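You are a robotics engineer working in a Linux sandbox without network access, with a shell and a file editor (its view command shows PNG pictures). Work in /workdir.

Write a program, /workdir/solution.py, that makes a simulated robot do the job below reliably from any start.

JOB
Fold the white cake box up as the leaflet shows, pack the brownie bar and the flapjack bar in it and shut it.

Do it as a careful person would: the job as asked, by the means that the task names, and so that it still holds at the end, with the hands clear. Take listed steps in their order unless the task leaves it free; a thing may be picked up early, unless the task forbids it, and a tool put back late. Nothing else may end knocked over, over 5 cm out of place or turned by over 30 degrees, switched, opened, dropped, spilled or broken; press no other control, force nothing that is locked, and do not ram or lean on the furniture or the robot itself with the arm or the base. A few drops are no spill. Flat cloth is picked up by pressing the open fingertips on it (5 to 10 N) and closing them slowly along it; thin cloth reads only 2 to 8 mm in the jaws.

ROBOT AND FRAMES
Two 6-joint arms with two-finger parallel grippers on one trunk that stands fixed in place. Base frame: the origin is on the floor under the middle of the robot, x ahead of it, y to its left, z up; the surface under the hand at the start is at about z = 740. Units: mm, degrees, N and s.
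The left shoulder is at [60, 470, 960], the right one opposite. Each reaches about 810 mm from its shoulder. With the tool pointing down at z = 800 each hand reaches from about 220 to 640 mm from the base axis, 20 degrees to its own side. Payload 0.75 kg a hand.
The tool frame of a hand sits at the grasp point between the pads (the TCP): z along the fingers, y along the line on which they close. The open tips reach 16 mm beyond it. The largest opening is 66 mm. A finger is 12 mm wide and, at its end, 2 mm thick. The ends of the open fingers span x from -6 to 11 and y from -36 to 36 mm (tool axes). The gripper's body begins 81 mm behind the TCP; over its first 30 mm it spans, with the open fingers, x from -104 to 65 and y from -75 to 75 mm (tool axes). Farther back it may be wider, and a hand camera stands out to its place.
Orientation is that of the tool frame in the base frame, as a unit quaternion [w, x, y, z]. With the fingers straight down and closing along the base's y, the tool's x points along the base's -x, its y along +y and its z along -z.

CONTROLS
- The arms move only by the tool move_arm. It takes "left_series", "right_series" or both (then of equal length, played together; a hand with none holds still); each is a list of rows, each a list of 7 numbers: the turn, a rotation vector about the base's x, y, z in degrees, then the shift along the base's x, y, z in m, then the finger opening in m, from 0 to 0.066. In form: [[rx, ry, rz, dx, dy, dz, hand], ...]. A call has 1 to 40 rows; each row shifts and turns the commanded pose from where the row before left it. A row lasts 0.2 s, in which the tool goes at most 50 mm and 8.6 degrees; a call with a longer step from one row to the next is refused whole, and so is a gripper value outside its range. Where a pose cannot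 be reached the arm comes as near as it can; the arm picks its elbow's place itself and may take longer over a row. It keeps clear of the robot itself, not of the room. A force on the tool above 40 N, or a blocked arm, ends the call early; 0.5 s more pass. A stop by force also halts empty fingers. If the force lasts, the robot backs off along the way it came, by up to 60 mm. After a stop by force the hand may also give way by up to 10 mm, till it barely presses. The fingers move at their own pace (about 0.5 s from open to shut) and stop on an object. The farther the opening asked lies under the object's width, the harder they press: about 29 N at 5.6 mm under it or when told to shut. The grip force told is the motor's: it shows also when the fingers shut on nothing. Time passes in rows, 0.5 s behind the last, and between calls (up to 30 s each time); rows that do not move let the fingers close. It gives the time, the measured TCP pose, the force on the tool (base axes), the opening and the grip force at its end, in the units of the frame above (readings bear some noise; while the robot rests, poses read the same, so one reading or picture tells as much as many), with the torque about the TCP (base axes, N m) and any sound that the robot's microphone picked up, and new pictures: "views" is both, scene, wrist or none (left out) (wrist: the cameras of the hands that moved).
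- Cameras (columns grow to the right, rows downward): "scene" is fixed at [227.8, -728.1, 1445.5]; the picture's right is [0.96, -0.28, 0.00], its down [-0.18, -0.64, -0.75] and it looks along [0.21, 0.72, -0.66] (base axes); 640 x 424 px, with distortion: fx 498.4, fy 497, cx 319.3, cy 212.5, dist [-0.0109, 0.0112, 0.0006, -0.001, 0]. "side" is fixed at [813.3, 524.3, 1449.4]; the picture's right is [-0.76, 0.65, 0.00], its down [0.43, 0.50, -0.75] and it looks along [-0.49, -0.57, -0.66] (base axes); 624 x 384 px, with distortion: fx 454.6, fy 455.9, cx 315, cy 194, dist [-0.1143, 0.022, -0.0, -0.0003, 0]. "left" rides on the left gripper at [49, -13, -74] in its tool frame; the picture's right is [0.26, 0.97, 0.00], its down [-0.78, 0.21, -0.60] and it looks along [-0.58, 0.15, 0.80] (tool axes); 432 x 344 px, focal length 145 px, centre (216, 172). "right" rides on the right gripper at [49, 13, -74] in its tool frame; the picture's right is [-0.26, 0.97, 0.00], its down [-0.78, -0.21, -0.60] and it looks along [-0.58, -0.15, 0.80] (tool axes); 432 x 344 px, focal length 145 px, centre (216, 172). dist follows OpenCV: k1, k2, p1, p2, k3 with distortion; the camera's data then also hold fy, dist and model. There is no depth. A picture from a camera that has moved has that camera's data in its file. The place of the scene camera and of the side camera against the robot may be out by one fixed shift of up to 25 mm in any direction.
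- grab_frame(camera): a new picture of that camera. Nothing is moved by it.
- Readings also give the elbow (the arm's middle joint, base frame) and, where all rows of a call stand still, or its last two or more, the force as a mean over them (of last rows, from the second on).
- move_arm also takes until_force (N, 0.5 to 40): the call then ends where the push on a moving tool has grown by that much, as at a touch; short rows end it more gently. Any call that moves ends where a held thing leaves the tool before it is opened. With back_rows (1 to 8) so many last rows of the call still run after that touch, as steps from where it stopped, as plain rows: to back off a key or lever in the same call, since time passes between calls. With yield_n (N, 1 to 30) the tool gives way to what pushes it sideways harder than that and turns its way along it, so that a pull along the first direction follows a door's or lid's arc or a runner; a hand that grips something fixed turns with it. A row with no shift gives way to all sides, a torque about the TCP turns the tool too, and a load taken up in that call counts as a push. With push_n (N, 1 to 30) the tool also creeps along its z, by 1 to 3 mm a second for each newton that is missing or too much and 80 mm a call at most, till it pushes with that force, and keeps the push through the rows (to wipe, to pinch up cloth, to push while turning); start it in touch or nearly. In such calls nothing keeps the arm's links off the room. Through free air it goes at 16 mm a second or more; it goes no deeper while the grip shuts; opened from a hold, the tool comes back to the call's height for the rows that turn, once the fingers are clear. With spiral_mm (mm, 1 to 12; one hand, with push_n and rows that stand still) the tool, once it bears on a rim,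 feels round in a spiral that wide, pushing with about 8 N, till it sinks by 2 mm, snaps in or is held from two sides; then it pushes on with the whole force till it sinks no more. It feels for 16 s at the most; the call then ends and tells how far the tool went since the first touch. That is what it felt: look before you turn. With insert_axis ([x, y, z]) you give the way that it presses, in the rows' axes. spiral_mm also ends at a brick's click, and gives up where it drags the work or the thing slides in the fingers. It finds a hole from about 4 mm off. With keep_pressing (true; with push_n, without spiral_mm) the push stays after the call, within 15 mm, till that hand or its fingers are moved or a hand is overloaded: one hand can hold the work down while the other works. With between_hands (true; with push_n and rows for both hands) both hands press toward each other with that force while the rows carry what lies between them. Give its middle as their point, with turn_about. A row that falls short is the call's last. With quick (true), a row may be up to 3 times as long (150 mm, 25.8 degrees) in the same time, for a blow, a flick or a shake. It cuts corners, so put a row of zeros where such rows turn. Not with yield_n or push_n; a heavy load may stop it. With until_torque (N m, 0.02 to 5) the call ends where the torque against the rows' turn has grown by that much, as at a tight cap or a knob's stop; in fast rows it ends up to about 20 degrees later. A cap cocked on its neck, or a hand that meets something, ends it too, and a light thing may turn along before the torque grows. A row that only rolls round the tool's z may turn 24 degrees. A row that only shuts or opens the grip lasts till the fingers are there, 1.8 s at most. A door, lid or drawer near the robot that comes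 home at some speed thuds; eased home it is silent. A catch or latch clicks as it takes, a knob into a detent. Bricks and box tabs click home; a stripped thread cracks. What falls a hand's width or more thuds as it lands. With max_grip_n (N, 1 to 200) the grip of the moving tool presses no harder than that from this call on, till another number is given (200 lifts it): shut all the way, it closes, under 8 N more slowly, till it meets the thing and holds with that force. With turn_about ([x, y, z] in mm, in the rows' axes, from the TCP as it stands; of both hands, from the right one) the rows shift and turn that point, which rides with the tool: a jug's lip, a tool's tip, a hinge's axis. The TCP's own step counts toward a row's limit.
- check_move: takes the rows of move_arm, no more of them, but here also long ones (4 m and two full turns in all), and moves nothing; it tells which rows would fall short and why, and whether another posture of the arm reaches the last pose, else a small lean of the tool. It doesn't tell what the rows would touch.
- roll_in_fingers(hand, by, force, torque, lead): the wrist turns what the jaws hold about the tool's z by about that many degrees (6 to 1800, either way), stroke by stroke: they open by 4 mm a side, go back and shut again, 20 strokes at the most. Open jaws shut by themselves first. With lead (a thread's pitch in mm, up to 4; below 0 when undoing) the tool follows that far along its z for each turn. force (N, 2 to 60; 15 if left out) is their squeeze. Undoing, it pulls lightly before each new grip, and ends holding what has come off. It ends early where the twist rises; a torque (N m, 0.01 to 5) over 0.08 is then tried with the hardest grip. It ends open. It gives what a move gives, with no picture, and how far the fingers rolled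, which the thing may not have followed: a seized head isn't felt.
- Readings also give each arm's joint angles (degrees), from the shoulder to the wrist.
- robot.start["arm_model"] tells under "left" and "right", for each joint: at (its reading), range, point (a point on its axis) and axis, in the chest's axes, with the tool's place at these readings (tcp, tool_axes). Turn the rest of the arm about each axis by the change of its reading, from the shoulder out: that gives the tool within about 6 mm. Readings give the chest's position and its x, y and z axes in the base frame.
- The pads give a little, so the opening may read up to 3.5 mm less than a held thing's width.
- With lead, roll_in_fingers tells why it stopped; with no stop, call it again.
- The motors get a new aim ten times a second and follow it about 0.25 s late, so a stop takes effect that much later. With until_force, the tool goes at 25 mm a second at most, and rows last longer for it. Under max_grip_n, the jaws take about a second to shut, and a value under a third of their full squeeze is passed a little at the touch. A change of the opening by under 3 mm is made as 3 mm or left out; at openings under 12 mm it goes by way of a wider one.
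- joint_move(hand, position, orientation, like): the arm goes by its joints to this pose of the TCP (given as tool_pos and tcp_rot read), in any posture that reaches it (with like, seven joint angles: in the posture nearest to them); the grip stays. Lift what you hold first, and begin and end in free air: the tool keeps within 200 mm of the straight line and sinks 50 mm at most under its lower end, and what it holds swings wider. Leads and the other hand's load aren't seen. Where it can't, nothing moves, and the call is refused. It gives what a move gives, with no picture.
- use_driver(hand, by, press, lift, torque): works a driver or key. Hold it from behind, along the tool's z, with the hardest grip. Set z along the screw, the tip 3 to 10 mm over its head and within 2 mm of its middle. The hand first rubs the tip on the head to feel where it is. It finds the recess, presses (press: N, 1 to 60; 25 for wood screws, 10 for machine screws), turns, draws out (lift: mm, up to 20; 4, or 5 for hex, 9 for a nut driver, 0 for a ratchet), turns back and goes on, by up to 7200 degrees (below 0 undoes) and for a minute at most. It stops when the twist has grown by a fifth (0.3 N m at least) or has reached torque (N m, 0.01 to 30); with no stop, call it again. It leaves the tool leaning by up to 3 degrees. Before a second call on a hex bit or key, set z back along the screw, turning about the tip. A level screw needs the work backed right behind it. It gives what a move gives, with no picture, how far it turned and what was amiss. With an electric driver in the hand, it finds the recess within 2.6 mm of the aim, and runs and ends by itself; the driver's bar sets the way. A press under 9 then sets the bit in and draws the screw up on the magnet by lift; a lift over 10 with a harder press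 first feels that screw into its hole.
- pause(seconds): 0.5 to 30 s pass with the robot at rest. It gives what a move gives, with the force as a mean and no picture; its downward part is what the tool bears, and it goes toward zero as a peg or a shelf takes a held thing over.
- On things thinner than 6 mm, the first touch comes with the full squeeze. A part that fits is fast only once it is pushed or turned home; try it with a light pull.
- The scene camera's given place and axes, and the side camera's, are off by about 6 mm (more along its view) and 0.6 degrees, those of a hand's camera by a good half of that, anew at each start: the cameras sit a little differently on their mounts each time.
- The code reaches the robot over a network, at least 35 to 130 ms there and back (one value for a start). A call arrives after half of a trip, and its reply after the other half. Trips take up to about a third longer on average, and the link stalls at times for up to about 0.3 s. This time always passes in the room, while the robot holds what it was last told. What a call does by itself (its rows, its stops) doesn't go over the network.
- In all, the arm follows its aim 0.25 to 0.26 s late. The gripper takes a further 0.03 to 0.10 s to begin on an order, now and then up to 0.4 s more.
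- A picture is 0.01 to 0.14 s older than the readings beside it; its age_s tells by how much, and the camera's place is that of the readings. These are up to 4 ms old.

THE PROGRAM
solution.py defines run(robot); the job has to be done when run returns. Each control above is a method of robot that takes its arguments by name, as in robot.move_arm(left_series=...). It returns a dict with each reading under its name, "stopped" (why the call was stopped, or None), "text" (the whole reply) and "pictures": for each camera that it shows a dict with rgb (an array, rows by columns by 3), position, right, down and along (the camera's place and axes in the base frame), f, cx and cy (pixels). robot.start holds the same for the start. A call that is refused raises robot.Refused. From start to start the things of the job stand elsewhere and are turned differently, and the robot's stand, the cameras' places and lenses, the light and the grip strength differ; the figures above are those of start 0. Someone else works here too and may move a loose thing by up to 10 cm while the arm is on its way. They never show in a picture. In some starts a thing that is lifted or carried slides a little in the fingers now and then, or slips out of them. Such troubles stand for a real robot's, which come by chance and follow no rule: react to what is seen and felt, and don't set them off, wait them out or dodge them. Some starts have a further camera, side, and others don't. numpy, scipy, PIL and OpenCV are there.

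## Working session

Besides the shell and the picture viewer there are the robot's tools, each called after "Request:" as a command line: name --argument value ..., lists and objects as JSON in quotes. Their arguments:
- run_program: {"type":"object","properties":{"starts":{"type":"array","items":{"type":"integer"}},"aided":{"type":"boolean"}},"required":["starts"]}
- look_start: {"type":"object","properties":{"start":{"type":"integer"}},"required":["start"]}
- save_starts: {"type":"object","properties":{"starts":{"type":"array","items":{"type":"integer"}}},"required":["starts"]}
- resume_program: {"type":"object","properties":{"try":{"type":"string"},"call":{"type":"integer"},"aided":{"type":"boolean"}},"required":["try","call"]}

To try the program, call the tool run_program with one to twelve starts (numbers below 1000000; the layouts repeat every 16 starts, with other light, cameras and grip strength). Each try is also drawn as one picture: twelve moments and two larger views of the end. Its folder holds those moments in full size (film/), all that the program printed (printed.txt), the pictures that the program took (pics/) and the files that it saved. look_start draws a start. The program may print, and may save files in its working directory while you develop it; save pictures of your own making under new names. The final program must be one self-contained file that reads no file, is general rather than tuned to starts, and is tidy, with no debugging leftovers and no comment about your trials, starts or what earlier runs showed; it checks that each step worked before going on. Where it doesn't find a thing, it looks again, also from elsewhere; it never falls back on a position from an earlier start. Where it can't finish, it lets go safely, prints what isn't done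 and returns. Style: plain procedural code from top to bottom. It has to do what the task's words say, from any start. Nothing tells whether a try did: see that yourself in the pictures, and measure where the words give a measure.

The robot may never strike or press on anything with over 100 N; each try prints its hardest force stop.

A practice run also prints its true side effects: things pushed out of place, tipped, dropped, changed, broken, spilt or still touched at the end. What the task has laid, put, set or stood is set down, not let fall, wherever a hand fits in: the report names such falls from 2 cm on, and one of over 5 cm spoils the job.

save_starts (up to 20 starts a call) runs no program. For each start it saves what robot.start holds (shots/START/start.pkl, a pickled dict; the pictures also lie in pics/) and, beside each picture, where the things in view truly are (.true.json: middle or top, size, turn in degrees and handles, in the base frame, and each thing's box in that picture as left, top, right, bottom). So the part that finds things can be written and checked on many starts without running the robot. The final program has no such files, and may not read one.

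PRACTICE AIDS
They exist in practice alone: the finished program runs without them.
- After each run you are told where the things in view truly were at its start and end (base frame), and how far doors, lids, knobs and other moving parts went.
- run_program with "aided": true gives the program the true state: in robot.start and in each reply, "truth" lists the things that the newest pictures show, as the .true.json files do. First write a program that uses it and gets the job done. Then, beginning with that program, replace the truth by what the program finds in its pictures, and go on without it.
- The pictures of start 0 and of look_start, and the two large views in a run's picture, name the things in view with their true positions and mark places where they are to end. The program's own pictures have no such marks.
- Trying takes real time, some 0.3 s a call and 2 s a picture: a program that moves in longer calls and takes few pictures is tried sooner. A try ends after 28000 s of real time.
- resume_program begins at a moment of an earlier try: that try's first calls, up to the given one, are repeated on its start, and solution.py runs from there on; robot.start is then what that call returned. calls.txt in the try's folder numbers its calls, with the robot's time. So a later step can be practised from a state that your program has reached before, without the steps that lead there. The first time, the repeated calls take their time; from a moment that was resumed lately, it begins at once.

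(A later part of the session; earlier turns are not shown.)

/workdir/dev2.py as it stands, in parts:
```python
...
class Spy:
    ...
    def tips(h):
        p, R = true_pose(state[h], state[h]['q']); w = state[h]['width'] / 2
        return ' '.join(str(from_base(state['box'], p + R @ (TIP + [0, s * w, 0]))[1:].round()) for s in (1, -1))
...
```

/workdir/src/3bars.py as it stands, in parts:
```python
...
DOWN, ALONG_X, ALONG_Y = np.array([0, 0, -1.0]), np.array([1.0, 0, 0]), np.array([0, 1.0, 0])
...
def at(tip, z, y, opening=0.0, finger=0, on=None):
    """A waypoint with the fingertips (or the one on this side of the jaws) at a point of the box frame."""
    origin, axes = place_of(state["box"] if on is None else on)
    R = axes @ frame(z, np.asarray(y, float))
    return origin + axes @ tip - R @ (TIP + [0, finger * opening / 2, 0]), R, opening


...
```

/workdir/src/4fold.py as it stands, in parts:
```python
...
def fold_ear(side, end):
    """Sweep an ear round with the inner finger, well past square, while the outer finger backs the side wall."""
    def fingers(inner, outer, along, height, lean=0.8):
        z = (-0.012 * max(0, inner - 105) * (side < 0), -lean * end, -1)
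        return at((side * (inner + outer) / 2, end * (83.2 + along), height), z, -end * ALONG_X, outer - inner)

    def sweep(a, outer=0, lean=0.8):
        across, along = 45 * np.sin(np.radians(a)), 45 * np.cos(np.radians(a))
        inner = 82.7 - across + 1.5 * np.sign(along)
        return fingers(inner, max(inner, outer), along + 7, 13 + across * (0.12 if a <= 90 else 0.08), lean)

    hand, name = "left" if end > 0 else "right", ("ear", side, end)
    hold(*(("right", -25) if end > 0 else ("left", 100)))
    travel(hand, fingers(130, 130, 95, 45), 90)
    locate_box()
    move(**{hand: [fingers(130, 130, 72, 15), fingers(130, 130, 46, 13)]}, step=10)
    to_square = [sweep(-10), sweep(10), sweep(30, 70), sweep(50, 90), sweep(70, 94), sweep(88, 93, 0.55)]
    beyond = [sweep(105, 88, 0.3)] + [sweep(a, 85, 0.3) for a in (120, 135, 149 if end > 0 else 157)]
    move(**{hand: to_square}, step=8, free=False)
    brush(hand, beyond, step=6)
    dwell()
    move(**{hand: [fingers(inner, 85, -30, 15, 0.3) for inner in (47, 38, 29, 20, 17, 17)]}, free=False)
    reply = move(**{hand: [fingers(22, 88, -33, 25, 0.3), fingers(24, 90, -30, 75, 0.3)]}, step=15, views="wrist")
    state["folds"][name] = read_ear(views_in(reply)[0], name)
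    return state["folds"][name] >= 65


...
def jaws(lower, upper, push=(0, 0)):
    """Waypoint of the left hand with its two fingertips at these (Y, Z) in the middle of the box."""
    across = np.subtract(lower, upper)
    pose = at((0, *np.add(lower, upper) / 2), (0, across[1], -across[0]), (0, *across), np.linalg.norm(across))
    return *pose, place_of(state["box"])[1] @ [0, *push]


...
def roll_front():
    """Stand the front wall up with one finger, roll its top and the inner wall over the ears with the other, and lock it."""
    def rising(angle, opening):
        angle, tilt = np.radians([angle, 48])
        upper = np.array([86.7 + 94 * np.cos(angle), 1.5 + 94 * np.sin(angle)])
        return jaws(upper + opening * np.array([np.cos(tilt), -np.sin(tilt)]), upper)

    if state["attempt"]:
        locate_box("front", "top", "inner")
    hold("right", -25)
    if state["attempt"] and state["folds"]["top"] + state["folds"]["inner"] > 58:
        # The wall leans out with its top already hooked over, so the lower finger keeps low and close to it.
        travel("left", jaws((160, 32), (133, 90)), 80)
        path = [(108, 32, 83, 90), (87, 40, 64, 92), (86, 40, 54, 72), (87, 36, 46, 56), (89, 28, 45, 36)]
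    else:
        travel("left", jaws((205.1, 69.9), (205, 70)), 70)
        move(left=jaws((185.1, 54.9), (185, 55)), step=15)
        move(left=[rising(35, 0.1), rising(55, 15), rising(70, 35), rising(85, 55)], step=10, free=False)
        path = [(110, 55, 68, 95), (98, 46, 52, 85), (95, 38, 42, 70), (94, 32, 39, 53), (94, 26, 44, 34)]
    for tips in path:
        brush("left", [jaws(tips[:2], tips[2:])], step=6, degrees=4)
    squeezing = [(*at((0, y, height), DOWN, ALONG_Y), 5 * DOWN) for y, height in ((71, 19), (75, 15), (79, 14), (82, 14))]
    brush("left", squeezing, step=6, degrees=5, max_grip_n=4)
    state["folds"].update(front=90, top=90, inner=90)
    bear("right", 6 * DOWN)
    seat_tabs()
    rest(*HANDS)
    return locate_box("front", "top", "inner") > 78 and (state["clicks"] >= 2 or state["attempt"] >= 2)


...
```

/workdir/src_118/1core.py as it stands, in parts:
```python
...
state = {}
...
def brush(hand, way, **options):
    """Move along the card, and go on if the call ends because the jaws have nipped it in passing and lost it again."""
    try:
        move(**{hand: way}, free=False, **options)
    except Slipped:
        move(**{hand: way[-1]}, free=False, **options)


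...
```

```bash
cd /workdir; sed -n '/^def roll_front/,/^def seat_tabs/p' src_101/4fold.py | sed -n '14,26p'; python3 - <<'E'
def rep(p,a,b):
    s=open(p).read(); assert s.count(a)==1,(p,a); open(p,'w').write(s.replace(a,b))
rep('src/4fold.py','''sweep(50, 90), sweep(70, 94), sweep(88, 93, 0.55)]
    beyond = [sweep(105, 88, 0.3)] + [sweep(a, 85, 0.3) for a in (120, 135, 149 if end > 0 else 157)]''','''sweep(50, 92), sweep(70, 99), sweep(88, 99, 0.55)]
    beyond = [sweep(a, outer, 0.3) for a, outer in ((105, 96), (120, 88), (135, 85), (149 if end > 0 else 157, 85))]''')
rep('src/4fold.py','''    return state["folds"][name] >= 65''','''    return state["folds"][name] >= 80 - 2 * state["attempt"]''')
rep('src/4fold.py','''    for tips in path:
        brush("left", [jaws(tips[:2], tips[2:])], step=6, degrees=4)
    squeezing = [(*at((0, y, height), DOWN, ALONG_Y), 5 * DOWN) for y, height in ((71, 19), (75, 15), (79, 14), (82, 14))]
''','''    for tips in path + [(92, 24, 50, 29), (91, 22, 56, 25), (91, 19, 63, 21), (90, 16, 70, 17)]:
        brush("left", [jaws(tips[:2], tips[2:])], step=6, degrees=4)
    squeezing = [(*at((0, y, 14), DOWN, ALONG_Y), 5 * DOWN) for y in (80, 82)]
''')
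E
./b2.sh 'def run(robot):
    G["ATTEMPTS"] = 1; trace_roll(); go(robot, ("120_start139", 16), last=17)'
```

```text
        path = [(108, 32, 83, 90), (87, 40, 64, 92), (86, 40, 54, 72), (87, 36, 46, 56), (88, 26, 46, 36),
                (88, 18, 50, 22), (89, 14, 56, 13), (94, 17, 61, 11)]
    else:
        travel("left", jaws((205.1, 69.9), (205, 70)), 70)
        move(left=jaws((185.1, 54.9), (185, 55)), step=15)
        move(left=[rising(35, 0.1), rising(55, 15), rising(70, 35), rising(85, 55)], step=10, free=False)
        path = [(110, 55, 68, 95), (98, 46, 52, 85), (95, 38, 42, 70), (94, 30, 38, 52), (93, 22, 43, 32),
                (99, 16, 49, 20), (105, 11, 55, 12), (103.2, 17.9, 58.8, 10.1)]
    for tips in path:
        move(left=jaws(tips[:2], tips[2:]), step=6, degrees=4, free=False)
    state["folds"].update(front=90, top=90, inner=90)
    state["rolled"] = True
    bear("right", 6 * DOWN)
```

Request:
resume_program --try "120_start139" --call 327 --aided true

```text
start 139: the program ran to its end; ended at 773 s after 102 calls; force stops 0; side effects: none; picture: runs/124_start139/film.png
truly, at the start (base frame, mm): white cake box middle [359.0, -59.0, 741.0], turned 158.0 degrees; brownie bar middle [312.0, 265.0, 749.0], turned 131.0 degrees; white cake box inside top [358.0, -61.0, 743.0], turned 158.0 degrees; flapjack bar middle [596.0, 224.0, 749.0], turned 162.0 degrees; white cake box right side middle [258.0, -18.0, 741.0], turned to -0.0 degrees (shut 90.0, open 0.0); white cake box right back ear middle [216.0, -122.0, 741.0], turned to 0.0 degrees (shut 90.0, open 0.0); white cake box right front ear middle [301.0, 86.0, 741.0], turned to -0.0 degrees (shut 90.0, open 0.0); white cake box back wall middle [315.0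, -164.0, 741.0], turned to -0.0 degrees (shut 90.0, open 0.0); white cake box front wall middle [402.0, 45.0, 741.0], turned to -0.0 degrees (shut 90.0, open 0.0); white cake box wall top middle [413.0, 73.0, 741.0], turned to -0.0 degrees (shut 90.0, open 0.0); white cake box left side middle [459.0, -100.0, 741.0], turned to -0.0 degrees (shut 90.0, open 0.0); white cake box inner wall middle [424.0, 100.0, 741.0], turned to -0.0 degrees (shut 90.0, open 0.0); white cake box left back ear middle [416.0, -205.0, 741.0], turned to 0.0 degrees (shut 90.0, open 0.0); white cake box left front ear middle [501.0, 4.0, 741.0], turned to -0.0 degrees (shut 90.0, open 0.0); white cake box right lid wing middle [183.0, -230.0, 741.0], turned to 0.0 degrees (shut 90.0, open 0.0); white cake box lid middle [274.0, -264.0, 741.0], turned to -0.0 degrees (shut 90.0, open 0.0)
truly, at the end (base frame, mm): white cake box middle [409.0, -31.0, 742.0], turned 179.0 degrees; brownie bar middle [444.0, 317.0, 749.0], turned 90.0 degrees; white cake box inside top [409.0, -33.0, 743.0], turned 179.0 degrees; flapjack bar middle [548.0, 362.0, 749.0], turned 89.0 degrees; white cake box lid flap middle [402.0, -355.0, 742.0], turned to 0.1 degrees (shut 90.0, open 0.0); white cake box right lid wing middle [306.0, -253.0, 742.0], turned to 0.1 degrees (shut 90.0, open 0.0); white cake box lid middle [404.0, -252.0, 741.0], turned to -0.0 degrees (shut 90.0, open 0.0); white cake box left lid wing middle [502.0, -258.0, 742.0], turned to 0.1 degrees (shut 90.0, open 0.0); white cake box back wall middle [406.0, -144.0, 742.0], turned to 0.0 degrees (shut 90.0, open 0.0); white cake box right back ear middle [355.0, -115.0, 768.0], turned to 86.2 degrees (shut 90.0, open 0.0); white cake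 box left back ear middle [459.0, -117.0, 767.0], turned to 86.2 degrees (shut 90.0, open 0.0); white cake box wall top middle [410.0, 53.0, 795.0], turned to 89.9 degrees (shut 90.0, open 0.0); white cake box right front ear middle [359.0, 54.0, 768.0], turned to 89.6 degrees (shut 90.0, open 0.0); white cake box front wall middle [411.0, 56.0, 768.0], turned to 89.5 degrees (shut 90.0, open 0.0); white cake box inner wall middle [410.0, 49.0, 768.0], turned to 89.3 degrees (shut 90.0, open 0.0); white cake box right side middle [328.0, -29.0, 768.0], turned to 90.6 degrees (shut 90.0, open 0.0)
truly, parts that move: white cake box right side turns from 90 (shut) to 0 (open) degrees: -0 at the start, -0 to 90.6 on the way, 90.6 at the end; white cake box right back ear turns from 90 (shut) to 0 (open) degrees: 0 at the start, 0 to 86.2 on the way, 86.2 at the end; white cake box right front ear turns from 90 (shut) to 0 (open) degrees: -0 at the start, -0 to 90.1 on the way, 89.6 at the end; white cake box back wall turns from 90 (shut) to 0 (open) degrees: -0 at the start, -0.9 to 0.2 on the way, 0 at the end; white cake box front wall turns from 90 (shut) to 0 (open) degrees: -0 at the start, -0 to 90.6 on the way, 89.5 at the end; white cake box wall top turns from 90 (shut) to 0 (open) degrees: -0 at the start, -0 to 91.5 on the way, 89.9 at the end; white cake box left side turns from 90 (shut) to 0 (open) degrees: -0 at the start, -0 to 91.9 on the way, 91.4 at the end; white cake box inner wall turns from 90 (shut) to 0 (open) degrees: -0 at the start, -0 to 136.9 on the way, 89.3 at the end
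```

```bash
cd /workdir; ls; wc -l src/*; cat b2.sh; cat s2.sh; ls -d */ | head -50; ls runs 2>/dev/null | tail -5
```

```text
CAL.pkl
__pycache__
b.sh
b2.sh
ba.py
cal.py
calfix.py
core.py
d.sh
d1.py
d2.py
d2o.py
d3.py
d4.py
d5.py
d6.py
d7.py
dev.py
dev2.py
dr.py
dry.py
exp
exp_lift.py
exp_lift2.py
exp_lift3.py
exp_lift4.py
exp_lift5.py
exp_lift6.py
fit0.py
fits.pkl
geo.py
half.npy
job1.py
job2.py
job2_old.py
job3.py
job3_old.py
job3_pre.py
job4.py
job5.py
kin.py
lay.py
lay2.py
leaf.py
lg.py
lg2.py
lib0.py
mk.sh
mont.py
off.py
out.sh
pickposes.py
pics
plot.py
poses.pkl
rect.py
runs
s2.sh
shots
solution.py
src
src_068
src_076
src_087
src_101
src_118
st.py
start0
sum.sh
t1.py
t10.py
t11.py
t12.py
t13.py
t14.py
t15.py
t16.py
t17.py
t18.py
t19.py
t2.py
t20.py
t21.py
t22.py
t23.py
t24.py
t25.py
t26.py
t27.py
t28.py
t29.py
t3.py
t30.py
t31.py
t5.py
t6.py
t7.py
t8.py
t9.py
tips.py
tipsdev.py
tl.py
tl2.py
tl3.py
top.py
trk.py
trk2.py
trk3.py
trk4.py
v
vis.py
vis_old.py
  335 src/1core.py
  367 src/2vis.py
  303 src/3bars.py
  461 src/4fold.py
   63 src/5run.py
 1529 total
#!/bin/bash
# b2.sh [exp]: build the final program, or the program with the harness and an experiment
cd /workdir; cat src/*.py > solution.py
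if [ -n "$1" ]; then n=$(wc -l < solution.py); { echo "HARNESS = $n"; cat dev2.py; echo "$1"; } >> solution.py; fi
python3 -m py_compile solution.py; python3 -m pyflakes solution.py 2>/dev/null | head
#!/bin/bash
# compact summary of a run call: s2.sh [NNN]
n=${1:-$(ls -d /workdir/runs/* | tail -1 | xargs basename | cut -c1-3)}
for d in /workdir/runs/${n}_*; do echo "== $(basename $d) $(grep STEP $d/out.txt | tail -1 | cut -d' ' -f2-8)"
grep -E 'STOP|RETRY|FAILED|PRINT|SEARCH|TEXT|END|HEARD' $d/out.txt | grep -v 'HEARD.*click' | grep -v 'PRINT.*stopped in' | sed -E 's/stopped in //; s/the force on the tool passed its limit//; s/\(the read[^[]*//; s/^ +//' | cut -c1-150; grep -A8 Traceback $d/printed.txt | tail -4; done
__pycache__/
exp/
pics/
runs/
shots/
src/
src_068/
src_076/
src_087/
src_101/
src_118/
start0/
v/
120_start150
121_start138
122_start138
123_start139
124_start139
```

```bash
cd /workdir; cat src/1core.py
```

```text
"""Fold the white cake box, pack the brownie bar and the flapjack bar in it, and shut it."""

import itertools

import numpy as np
import cv2
from scipy.ndimage import map_coordinates
from scipy.spatial.transform import Rotation

# ---------------------------------------------------------------- geometry

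HANDS = ("left", "right")
TABLE = 740.0
TIP = np.array([3.5, 0.0, 16.0])            # middle of the shut fingers' edge, tool frame
JOINTS = [0, 1, 3, 4, 5, 6]                 # the readings list a fixed joint too
STIFFNESS = np.array([200.0, 260, 230, 70, 150, 70])    # N m per radian at each joint
state = {}


class Failed(Exception):
    """A step could not be carried through."""


class Slipped(Failed):
    """A move ended because something left the fingers."""


def unit(v):
    v = np.asarray(v, float)
    return v / np.linalg.norm(v)


def turn(rotvec):
    return cv2.Rodrigues(np.asarray(rotvec, float))[0]


def rotvec(R):
    return Rotation.from_matrix(R).as_rotvec()


def frame(z, y):
    """Tool axes with the fingers along z, closing as nearly along y as can be."""
    z = unit(z)
    y = unit(y - z * np.dot(y, z))
    return np.column_stack([np.cross(y, z), y, z])


def read_pose(reply, hand):
    w, x, y, z = reply[hand + "_tcp_rot"]
    return np.array(reply[hand + "_tool_pos"], float), Rotation.from_quat([x, y, z, w]).as_matrix()


# ---------------------------------------------------------------- arm model

def forward(arm, q):
    """TCP, tool axes, joint points and joint axes at the joint angles q."""
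    R, t, points, axes = np.eye(3), np.zeros(3), np.empty((6, 3)), np.empty((6, 3))
    for i in range(6):
        points[i], axes[i] = R @ arm["point"][i] + t, R @ arm["axis"][i]
        R = R @ turn(arm["axis"][i] * (q[i] - arm["at"][i]))
        t = points[i] - R @ arm["point"][i]
    return R @ arm["tcp"] + t, R @ arm["axes"], points, axes


def inverse(arm, p, R, q):
    """Joint angles near q for a pose, and the distance that is left."""
    q, (low, high) = q.copy(), arm["range"].T
    for _ in range(40):
        p0, R0, points, axes = forward(arm, q)
        error = np.concatenate([p - p0, 200 * cv2.Rodrigues(R @ R0.T)[0].ravel()])
        if np.abs(error).max() < 0.01:
            break
        J = np.vstack([np.cross(axes, p0 - points).T, 200 * axes.T])
        while True:     # joints at the end of their range are left out, one by one
            step = np.linalg.solve(J.T @ J + np.eye(6), J.T @ error)
            blocked = np.abs(step) * np.where(step < 0, q <= low, q >= high)
            if blocked.max() < 1e-9:
                break
            J[:, blocked.argmax()] = 0
        q = np.clip(q + step * min(1, 0.4 / (np.abs(step).max() + 1e-12)), low, high)
    return q, np.linalg.norm(error)


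def gravity(arm, q):
    """Rough torque of the arm's own weight at each joint, N m."""
    p, R, points, axes = forward(arm, q)
    masses = ((1, 0.8, 0.3 * points[1] + 0.7 * points[2]), (2, 0.32, (points[2] + points[3]) / 2),
              (3, 0.41, 0.3 * points[3] + 0.7 * points[4]), (4, 0.12, (points[4] + points[5]) / 2),
              (5, 0.6, p + R @ [-20, 0, -105]))
    torque = np.zeros(6)
    for last, mass, at in masses:
        lever = at - points[:last + 1]
        torque[:last + 1] += 0.00981 * mass * (axes[:last + 1, 1] * lever[:, 0] - axes[:last + 1, 0] * lever[:, 1])
    return torque


def true_pose(arm, q, cal=None):
    """Where the TCP really is at the joint readings q.  cal: joint zeros, tilt and shift of the foot, camera mount."""
    cal = arm["cal"] if cal is None else cal
    p, R = forward(arm, q + np.radians(cal[:6]))[:2]
    tilt, foot = turn(np.radians(cal[6:9])), arm["point"][1]
    return foot + tilt @ (p - foot) + cal[9:12], tilt @ R


def joints_for(arm, p, R, q):
    """Joint readings at which the TCP really has this pose."""
    cal = arm["cal"]
    tilt, foot, zero = turn(np.radians(cal[6:9])), arm["point"][1], np.radians(cal[:6])
    q, left = inverse(arm, foot + tilt.T @ (p - foot - cal[9:12]), tilt.T @ R, q + zero)
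    return q - zero, left


def take_readings(reply):
    state["clicks"] += str(reply.get("heard")).count("click")
    for hand in HANDS:
        arm = state[hand]
        if hand + "_tool_pos" in reply:
            q = np.radians(np.array(reply[hand + "_joint angles"])[JOINTS])
            p, R = read_pose(reply, hand)
            for _ in range(2):
                p0, R0, points, axes = forward(arm, q)
                J = np.vstack([np.cross(axes, p0 - points).T, 80 * axes.T])
                q = q + np.linalg.solve(J.T @ J + 1500 * np.eye(6), J.T @ np.r_[p - p0, 80 * rotvec(R @ R0.T)])
            arm["q"], arm["width"] = q, reply[hand + "_width"]
    return reply


def set_up(robot):
    state.clear()
    state.update(robot=robot, part=None, folds={}, tilts={}, clicks=0, attempt=0, firmness=1.0)
    start = robot.start
    chest = np.array([0, 0, round(start["chest position"][2])])
    for hand in HANDS:
        model = start["arm_model"][hand]
        state[hand] = {
            "at": np.radians(np.array(model["at"])[JOINTS]),
            "range": np.radians(np.array(model["range"])[JOINTS]),
            "point": np.array(model["point"])[JOINTS] + chest,
            "axis": np.array([unit(a) for a in np.array(model["axis"])[JOINTS]]),
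            "tcp": np.array(model["tcp"]) + chest,
            "axes": Rotation.from_matrix(np.array(model["tool_axes"]).T).as_matrix(),
            "cal": np.zeros(18),
            "lead": np.zeros((2, 6)),
            "push": np.zeros(3),
            "astray": False,
            "opening": float(start[hand + "_width"])}
        state[hand]["range"][2, 0] = 0.35       # the elbow is never quite stretched
    take_readings(start)
    for hand in HANDS:
        arm = state[hand]
        arm["aim"] = arm["q"] + dead_band(arm, arm["q"]).mean(0)
        arm["goal"] = true_pose(arm, arm["q"])


# ---------------------------------------------------------------- motion

def dead_band(arm, q):
    """How far the command has to lead each joint to move it down (row 0) and up (row 1)."""
    torque = gravity(arm, q)
    sag = -torque * [0, 0.21, 0.12, 0.5, 0.1, 0]
    friction = np.array([0.18, 0.45 + 0.1 * abs(torque[1]), 0.55, 0.2, 0.27, 0.25])
    return np.radians([sag - friction, sag + friction]) + arm["lead"]


def interpolate(hand, way, step, degrees):
    """Short steps from the hand's last goal through waypoints (position, axes, opening[, force of the fingertips])."""
    arm = state[hand]
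    (p0, R0), w0, f0, poses = arm["goal"], arm["opening"], arm["push"], []
    for p, R, w, *force in way:
        p, R, w = p0 if p is None else np.asarray(p, float), R0 if R is None else R, w0 if w is None else w
        f = np.asarray(force[0], float) if force else np.zeros(3)
        rv = rotvec(R @ R0.T)
        a, b = p0 + R0 @ TIP, p + R @ TIP
        n = int(max(np.linalg.norm(b - a) / step, np.degrees(np.linalg.norm(rv)) / degrees, np.linalg.norm(f - f0) / 8)) + 1
        for t in np.arange(1, n + 1) / n:
            Rt = turn(rv * t) @ R0
            poses.append((a + t * (b - a) - Rt @ TIP, Rt, w, f0 + t * (f - f0)))
        p0, R0, w0, f0 = p, R, w, f
    return poses


def force_lead(arm, q, force):
    """How far the command has to lead each joint for the fingertips to push with this force."""
    p, R, points, axes = forward(arm, q)
    return np.cross(axes, p + R @ TIP - points) @ force * state["firmness"] / 1000 / STIFFNESS


def rows_for(hand, poses):
    """move_arm rows that lead the joints through the poses, with their friction fed forward."""
    arm = state[hand]
    q, at, aim, rows = arm["q"], arm["q"].copy(), arm["aim"].copy(), []
    p0, R0 = forward(arm, aim)[:2]
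    way, push = np.zeros(6), arm["push"]
    for p, R, w, force in poses:
        q, left = joints_for(arm, p, R, q)
        if left > 3 + 0.4 * max(0, (p + R @ TIP)[2] - TABLE - 20):
            raise Failed("the %s hand can't reach %s" % (hand, np.round(p)))
        band = dead_band(arm, q) + force_lead(arm, q, force)
        moved = np.abs(q - at) > np.radians([0.04, 0.05, 0.08, 0.15, 0.1, 0.2])
        urged = np.where(moved, q - at, force_lead(arm, q, force - push))
        driven = np.abs(urged) > 0.0006
        way = np.where(driven, np.sign(urged), way)
        at, push = np.where(moved, q, at), force
        aim = np.where(driven, q + np.where(way > 0, band[1], band[0]), np.clip(aim, at + band[0], at + band[1]))
        p1, R1 = forward(arm, aim)[:2]
        rv = np.degrees(rotvec(R1 @ R0.T))
        n = int(max(np.linalg.norm(p1 - p0) / 48, np.linalg.norm(rv) / 8.4)) + 1
        rows += [[*(rv / n).tolist(), *((p1 - p0) / n / 1000).tolist(), min(66.0, max(0.0, float(w))) / 1000]] * n
        p0, R0 = p1, R1
    return rows, {"aim": aim, "wanted": q, "way": way, "goal": poses[-1][:2], "opening": poses[-1][2],
                  "push": poses[-1][3]}


def send(series, **options):
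    """Play rows.  A stop leaves both arms' commands where the arms are; what follows it presses less firmly."""
    reply = take_readings(state["robot"].move_arm(**{hand + "_series": rows for hand, rows in series.items()}, **options))
    if reply["stopped"] or "out of reach" in reply["text"]:
        for arm in (state[hand] for hand in HANDS):
            arm.update(aim=arm["q"].copy(), goal=true_pose(arm, arm["q"]), push=np.zeros(3), astray=True,
                       lead=arm["lead"] - arm["lead"].mean(0))
        why = reply["stopped"] or "a row was out of reach"
        if "left the tool" in why:
            raise Slipped(why)
        state["firmness"] = max(0.5, state["firmness"] - 0.15)
        raise Failed(why)
    return reply


def move(left=None, right=None, step=25.0, degrees=6.0, free=True, views=None, **options):
    """Move the hands through their waypoints; in free air the friction estimate learns from the result."""
    series, plans = {}, {}
    for hand, way in (("left", left), ("right", right)):
        if way is not None:
            way = [way] if isinstance(way, tuple) else way
            series[hand], plans[hand] = rows_for(hand, interpolate(hand, way, step, degrees))
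    count = max(len(rows) for rows in series.values()) + 1
    for rows in series.values():
        rows += [[0.0] * 6 + [rows[-1][6]]] * (count - len(rows))
    for first in range(0, count, 40):
        if views and first + 40 >= count:
            options["views"] = views
        reply = send({hand: rows[first:first + 40] for hand, rows in series.items()}, **options)
    for hand, plan in plans.items():
        arm = state[hand]
        arm.update(plan)
        if free and arm["astray"]:
            arm["aim"], arm["astray"] = arm["aim"] + arm["q"] - plan["wanted"], False
        elif free:
            miss = np.clip(plan["wanted"] - arm["q"], -0.03, 0.03)
            arm["lead"] += miss * np.where(plan["way"] == [[-1], [1]], 0.8, 0.4) * (plan["way"] != 0)
    return reply


def brush(hand, way, **options):
    """Move along the card, and go on if the call ends because the jaws have nipped it in passing and lost it again."""
    try:
        move(**{hand: way}, free=False, **options)
    except Slipped:
        move(**{hand: way[-1]}, free=False, **options)


def bear(hand, force):
    """Let the fingertips, where they now touch, push with this force; returns the force read, friction included."""
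    arm = state[hand]
    lead = force_lead(arm, arm["q"], force)
    band = dead_band(arm, arm["q"])
    aim = arm["q"] + lead + band.mean(0) + np.clip(lead / 0.003, -1, 1) * (band[1] - band[0]) / 2
    (p0, R0), (p1, R1) = forward(arm, arm["aim"])[:2], forward(arm, aim)[:2]
    row = [*(np.degrees(rotvec(R1 @ R0.T)) / 4).tolist(), *((p1 - p0) / 4000).tolist(), float(arm["opening"]) / 1000]
    reply = send({hand: [row] * 4})
    arm["aim"], arm["goal"], arm["push"] = aim, true_pose(arm, arm["q"]), np.asarray(force, float)
    return np.linalg.norm(reply[hand + "_wrist_force"])


def grip(hand, opening, force=200):
    """Set the opening and the limit of the squeeze; returns the width reached."""
    state[hand]["opening"] = opening
    return send({hand: [[0.0] * 6 + [opening / 1000]] * 2}, max_grip_n=force)[hand + "_width"]


def dwell(seconds=7.0):
    """Wait; a crease that is kept bent meanwhile sets."""
    take_readings(state["robot"].pause(seconds=seconds))


def tip_of(hand):
    p, R = true_pose(state[hand], state[hand]["q"])
    return p + R @ TIP


def miss_of(hand):
    p, R = state[hand]["goal"]
    return tip_of(hand) - (p + R @ TIP)


def settle(*hands, within=1.2, tries=4):
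    """Repeat the last goal till the fingertips are on it."""
    for _ in range(tries):
        off = [hand for hand in hands if np.linalg.norm(miss_of(hand)) > within]
        if not off:
            break
        move(**{hand: (None, None, None) for hand in off})


def posture(hand, pose):
    """Joint angles for a pose with the wrist bent the usual way, or None if it is out of reach."""
    arm = state[hand]
    for roll in (0.0, 2.0, -2.0):
        q, left = joints_for(arm, *pose[:2], np.array([0.9, 0.4, 1.3, 0.0, 1.0, roll]))
        if left < 0.5 and q[4] > 0.15 and abs(q[3]) < 2.4 and abs(q[5]) < 2.95:
            return q
    return None


def swing(hand, pose, start=None):
    """Waypoints that take the arm to a pose by its joints."""
    arm = state[hand]
    q0 = joints_for(arm, *(start or arm["goal"])[:2], arm["q"])[0]
    q1 = posture(hand, pose)
    if q1 is None:
        raise Failed("the %s hand can't reach %s" % (hand, np.round(pose[0])))
    count = int(np.abs(q1 - q0).max() / 0.1) + 1
    return [(*true_pose(arm, q0 + (q1 - q0) * (i + 1) / count), pose[2]) for i in range(count)]


def raised(pose, height):
    """The pose with its fingertips at least this high over the table."""
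    p, R = pose[:2]
    return p + [0, 0, max(0.0, TABLE + height - (p + R @ TIP)[2])], R, pose[2] if len(pose) > 2 else None


def travel(hand, pose, height=110.0, **options):
    """Go up to a safe height, across, and down to the pose."""
    up = raised(state[hand]["goal"], height)
    return move(**{hand: [up] + swing(hand, raised(pose, height), up) + [pose]}, step=35, degrees=8, **options)
```

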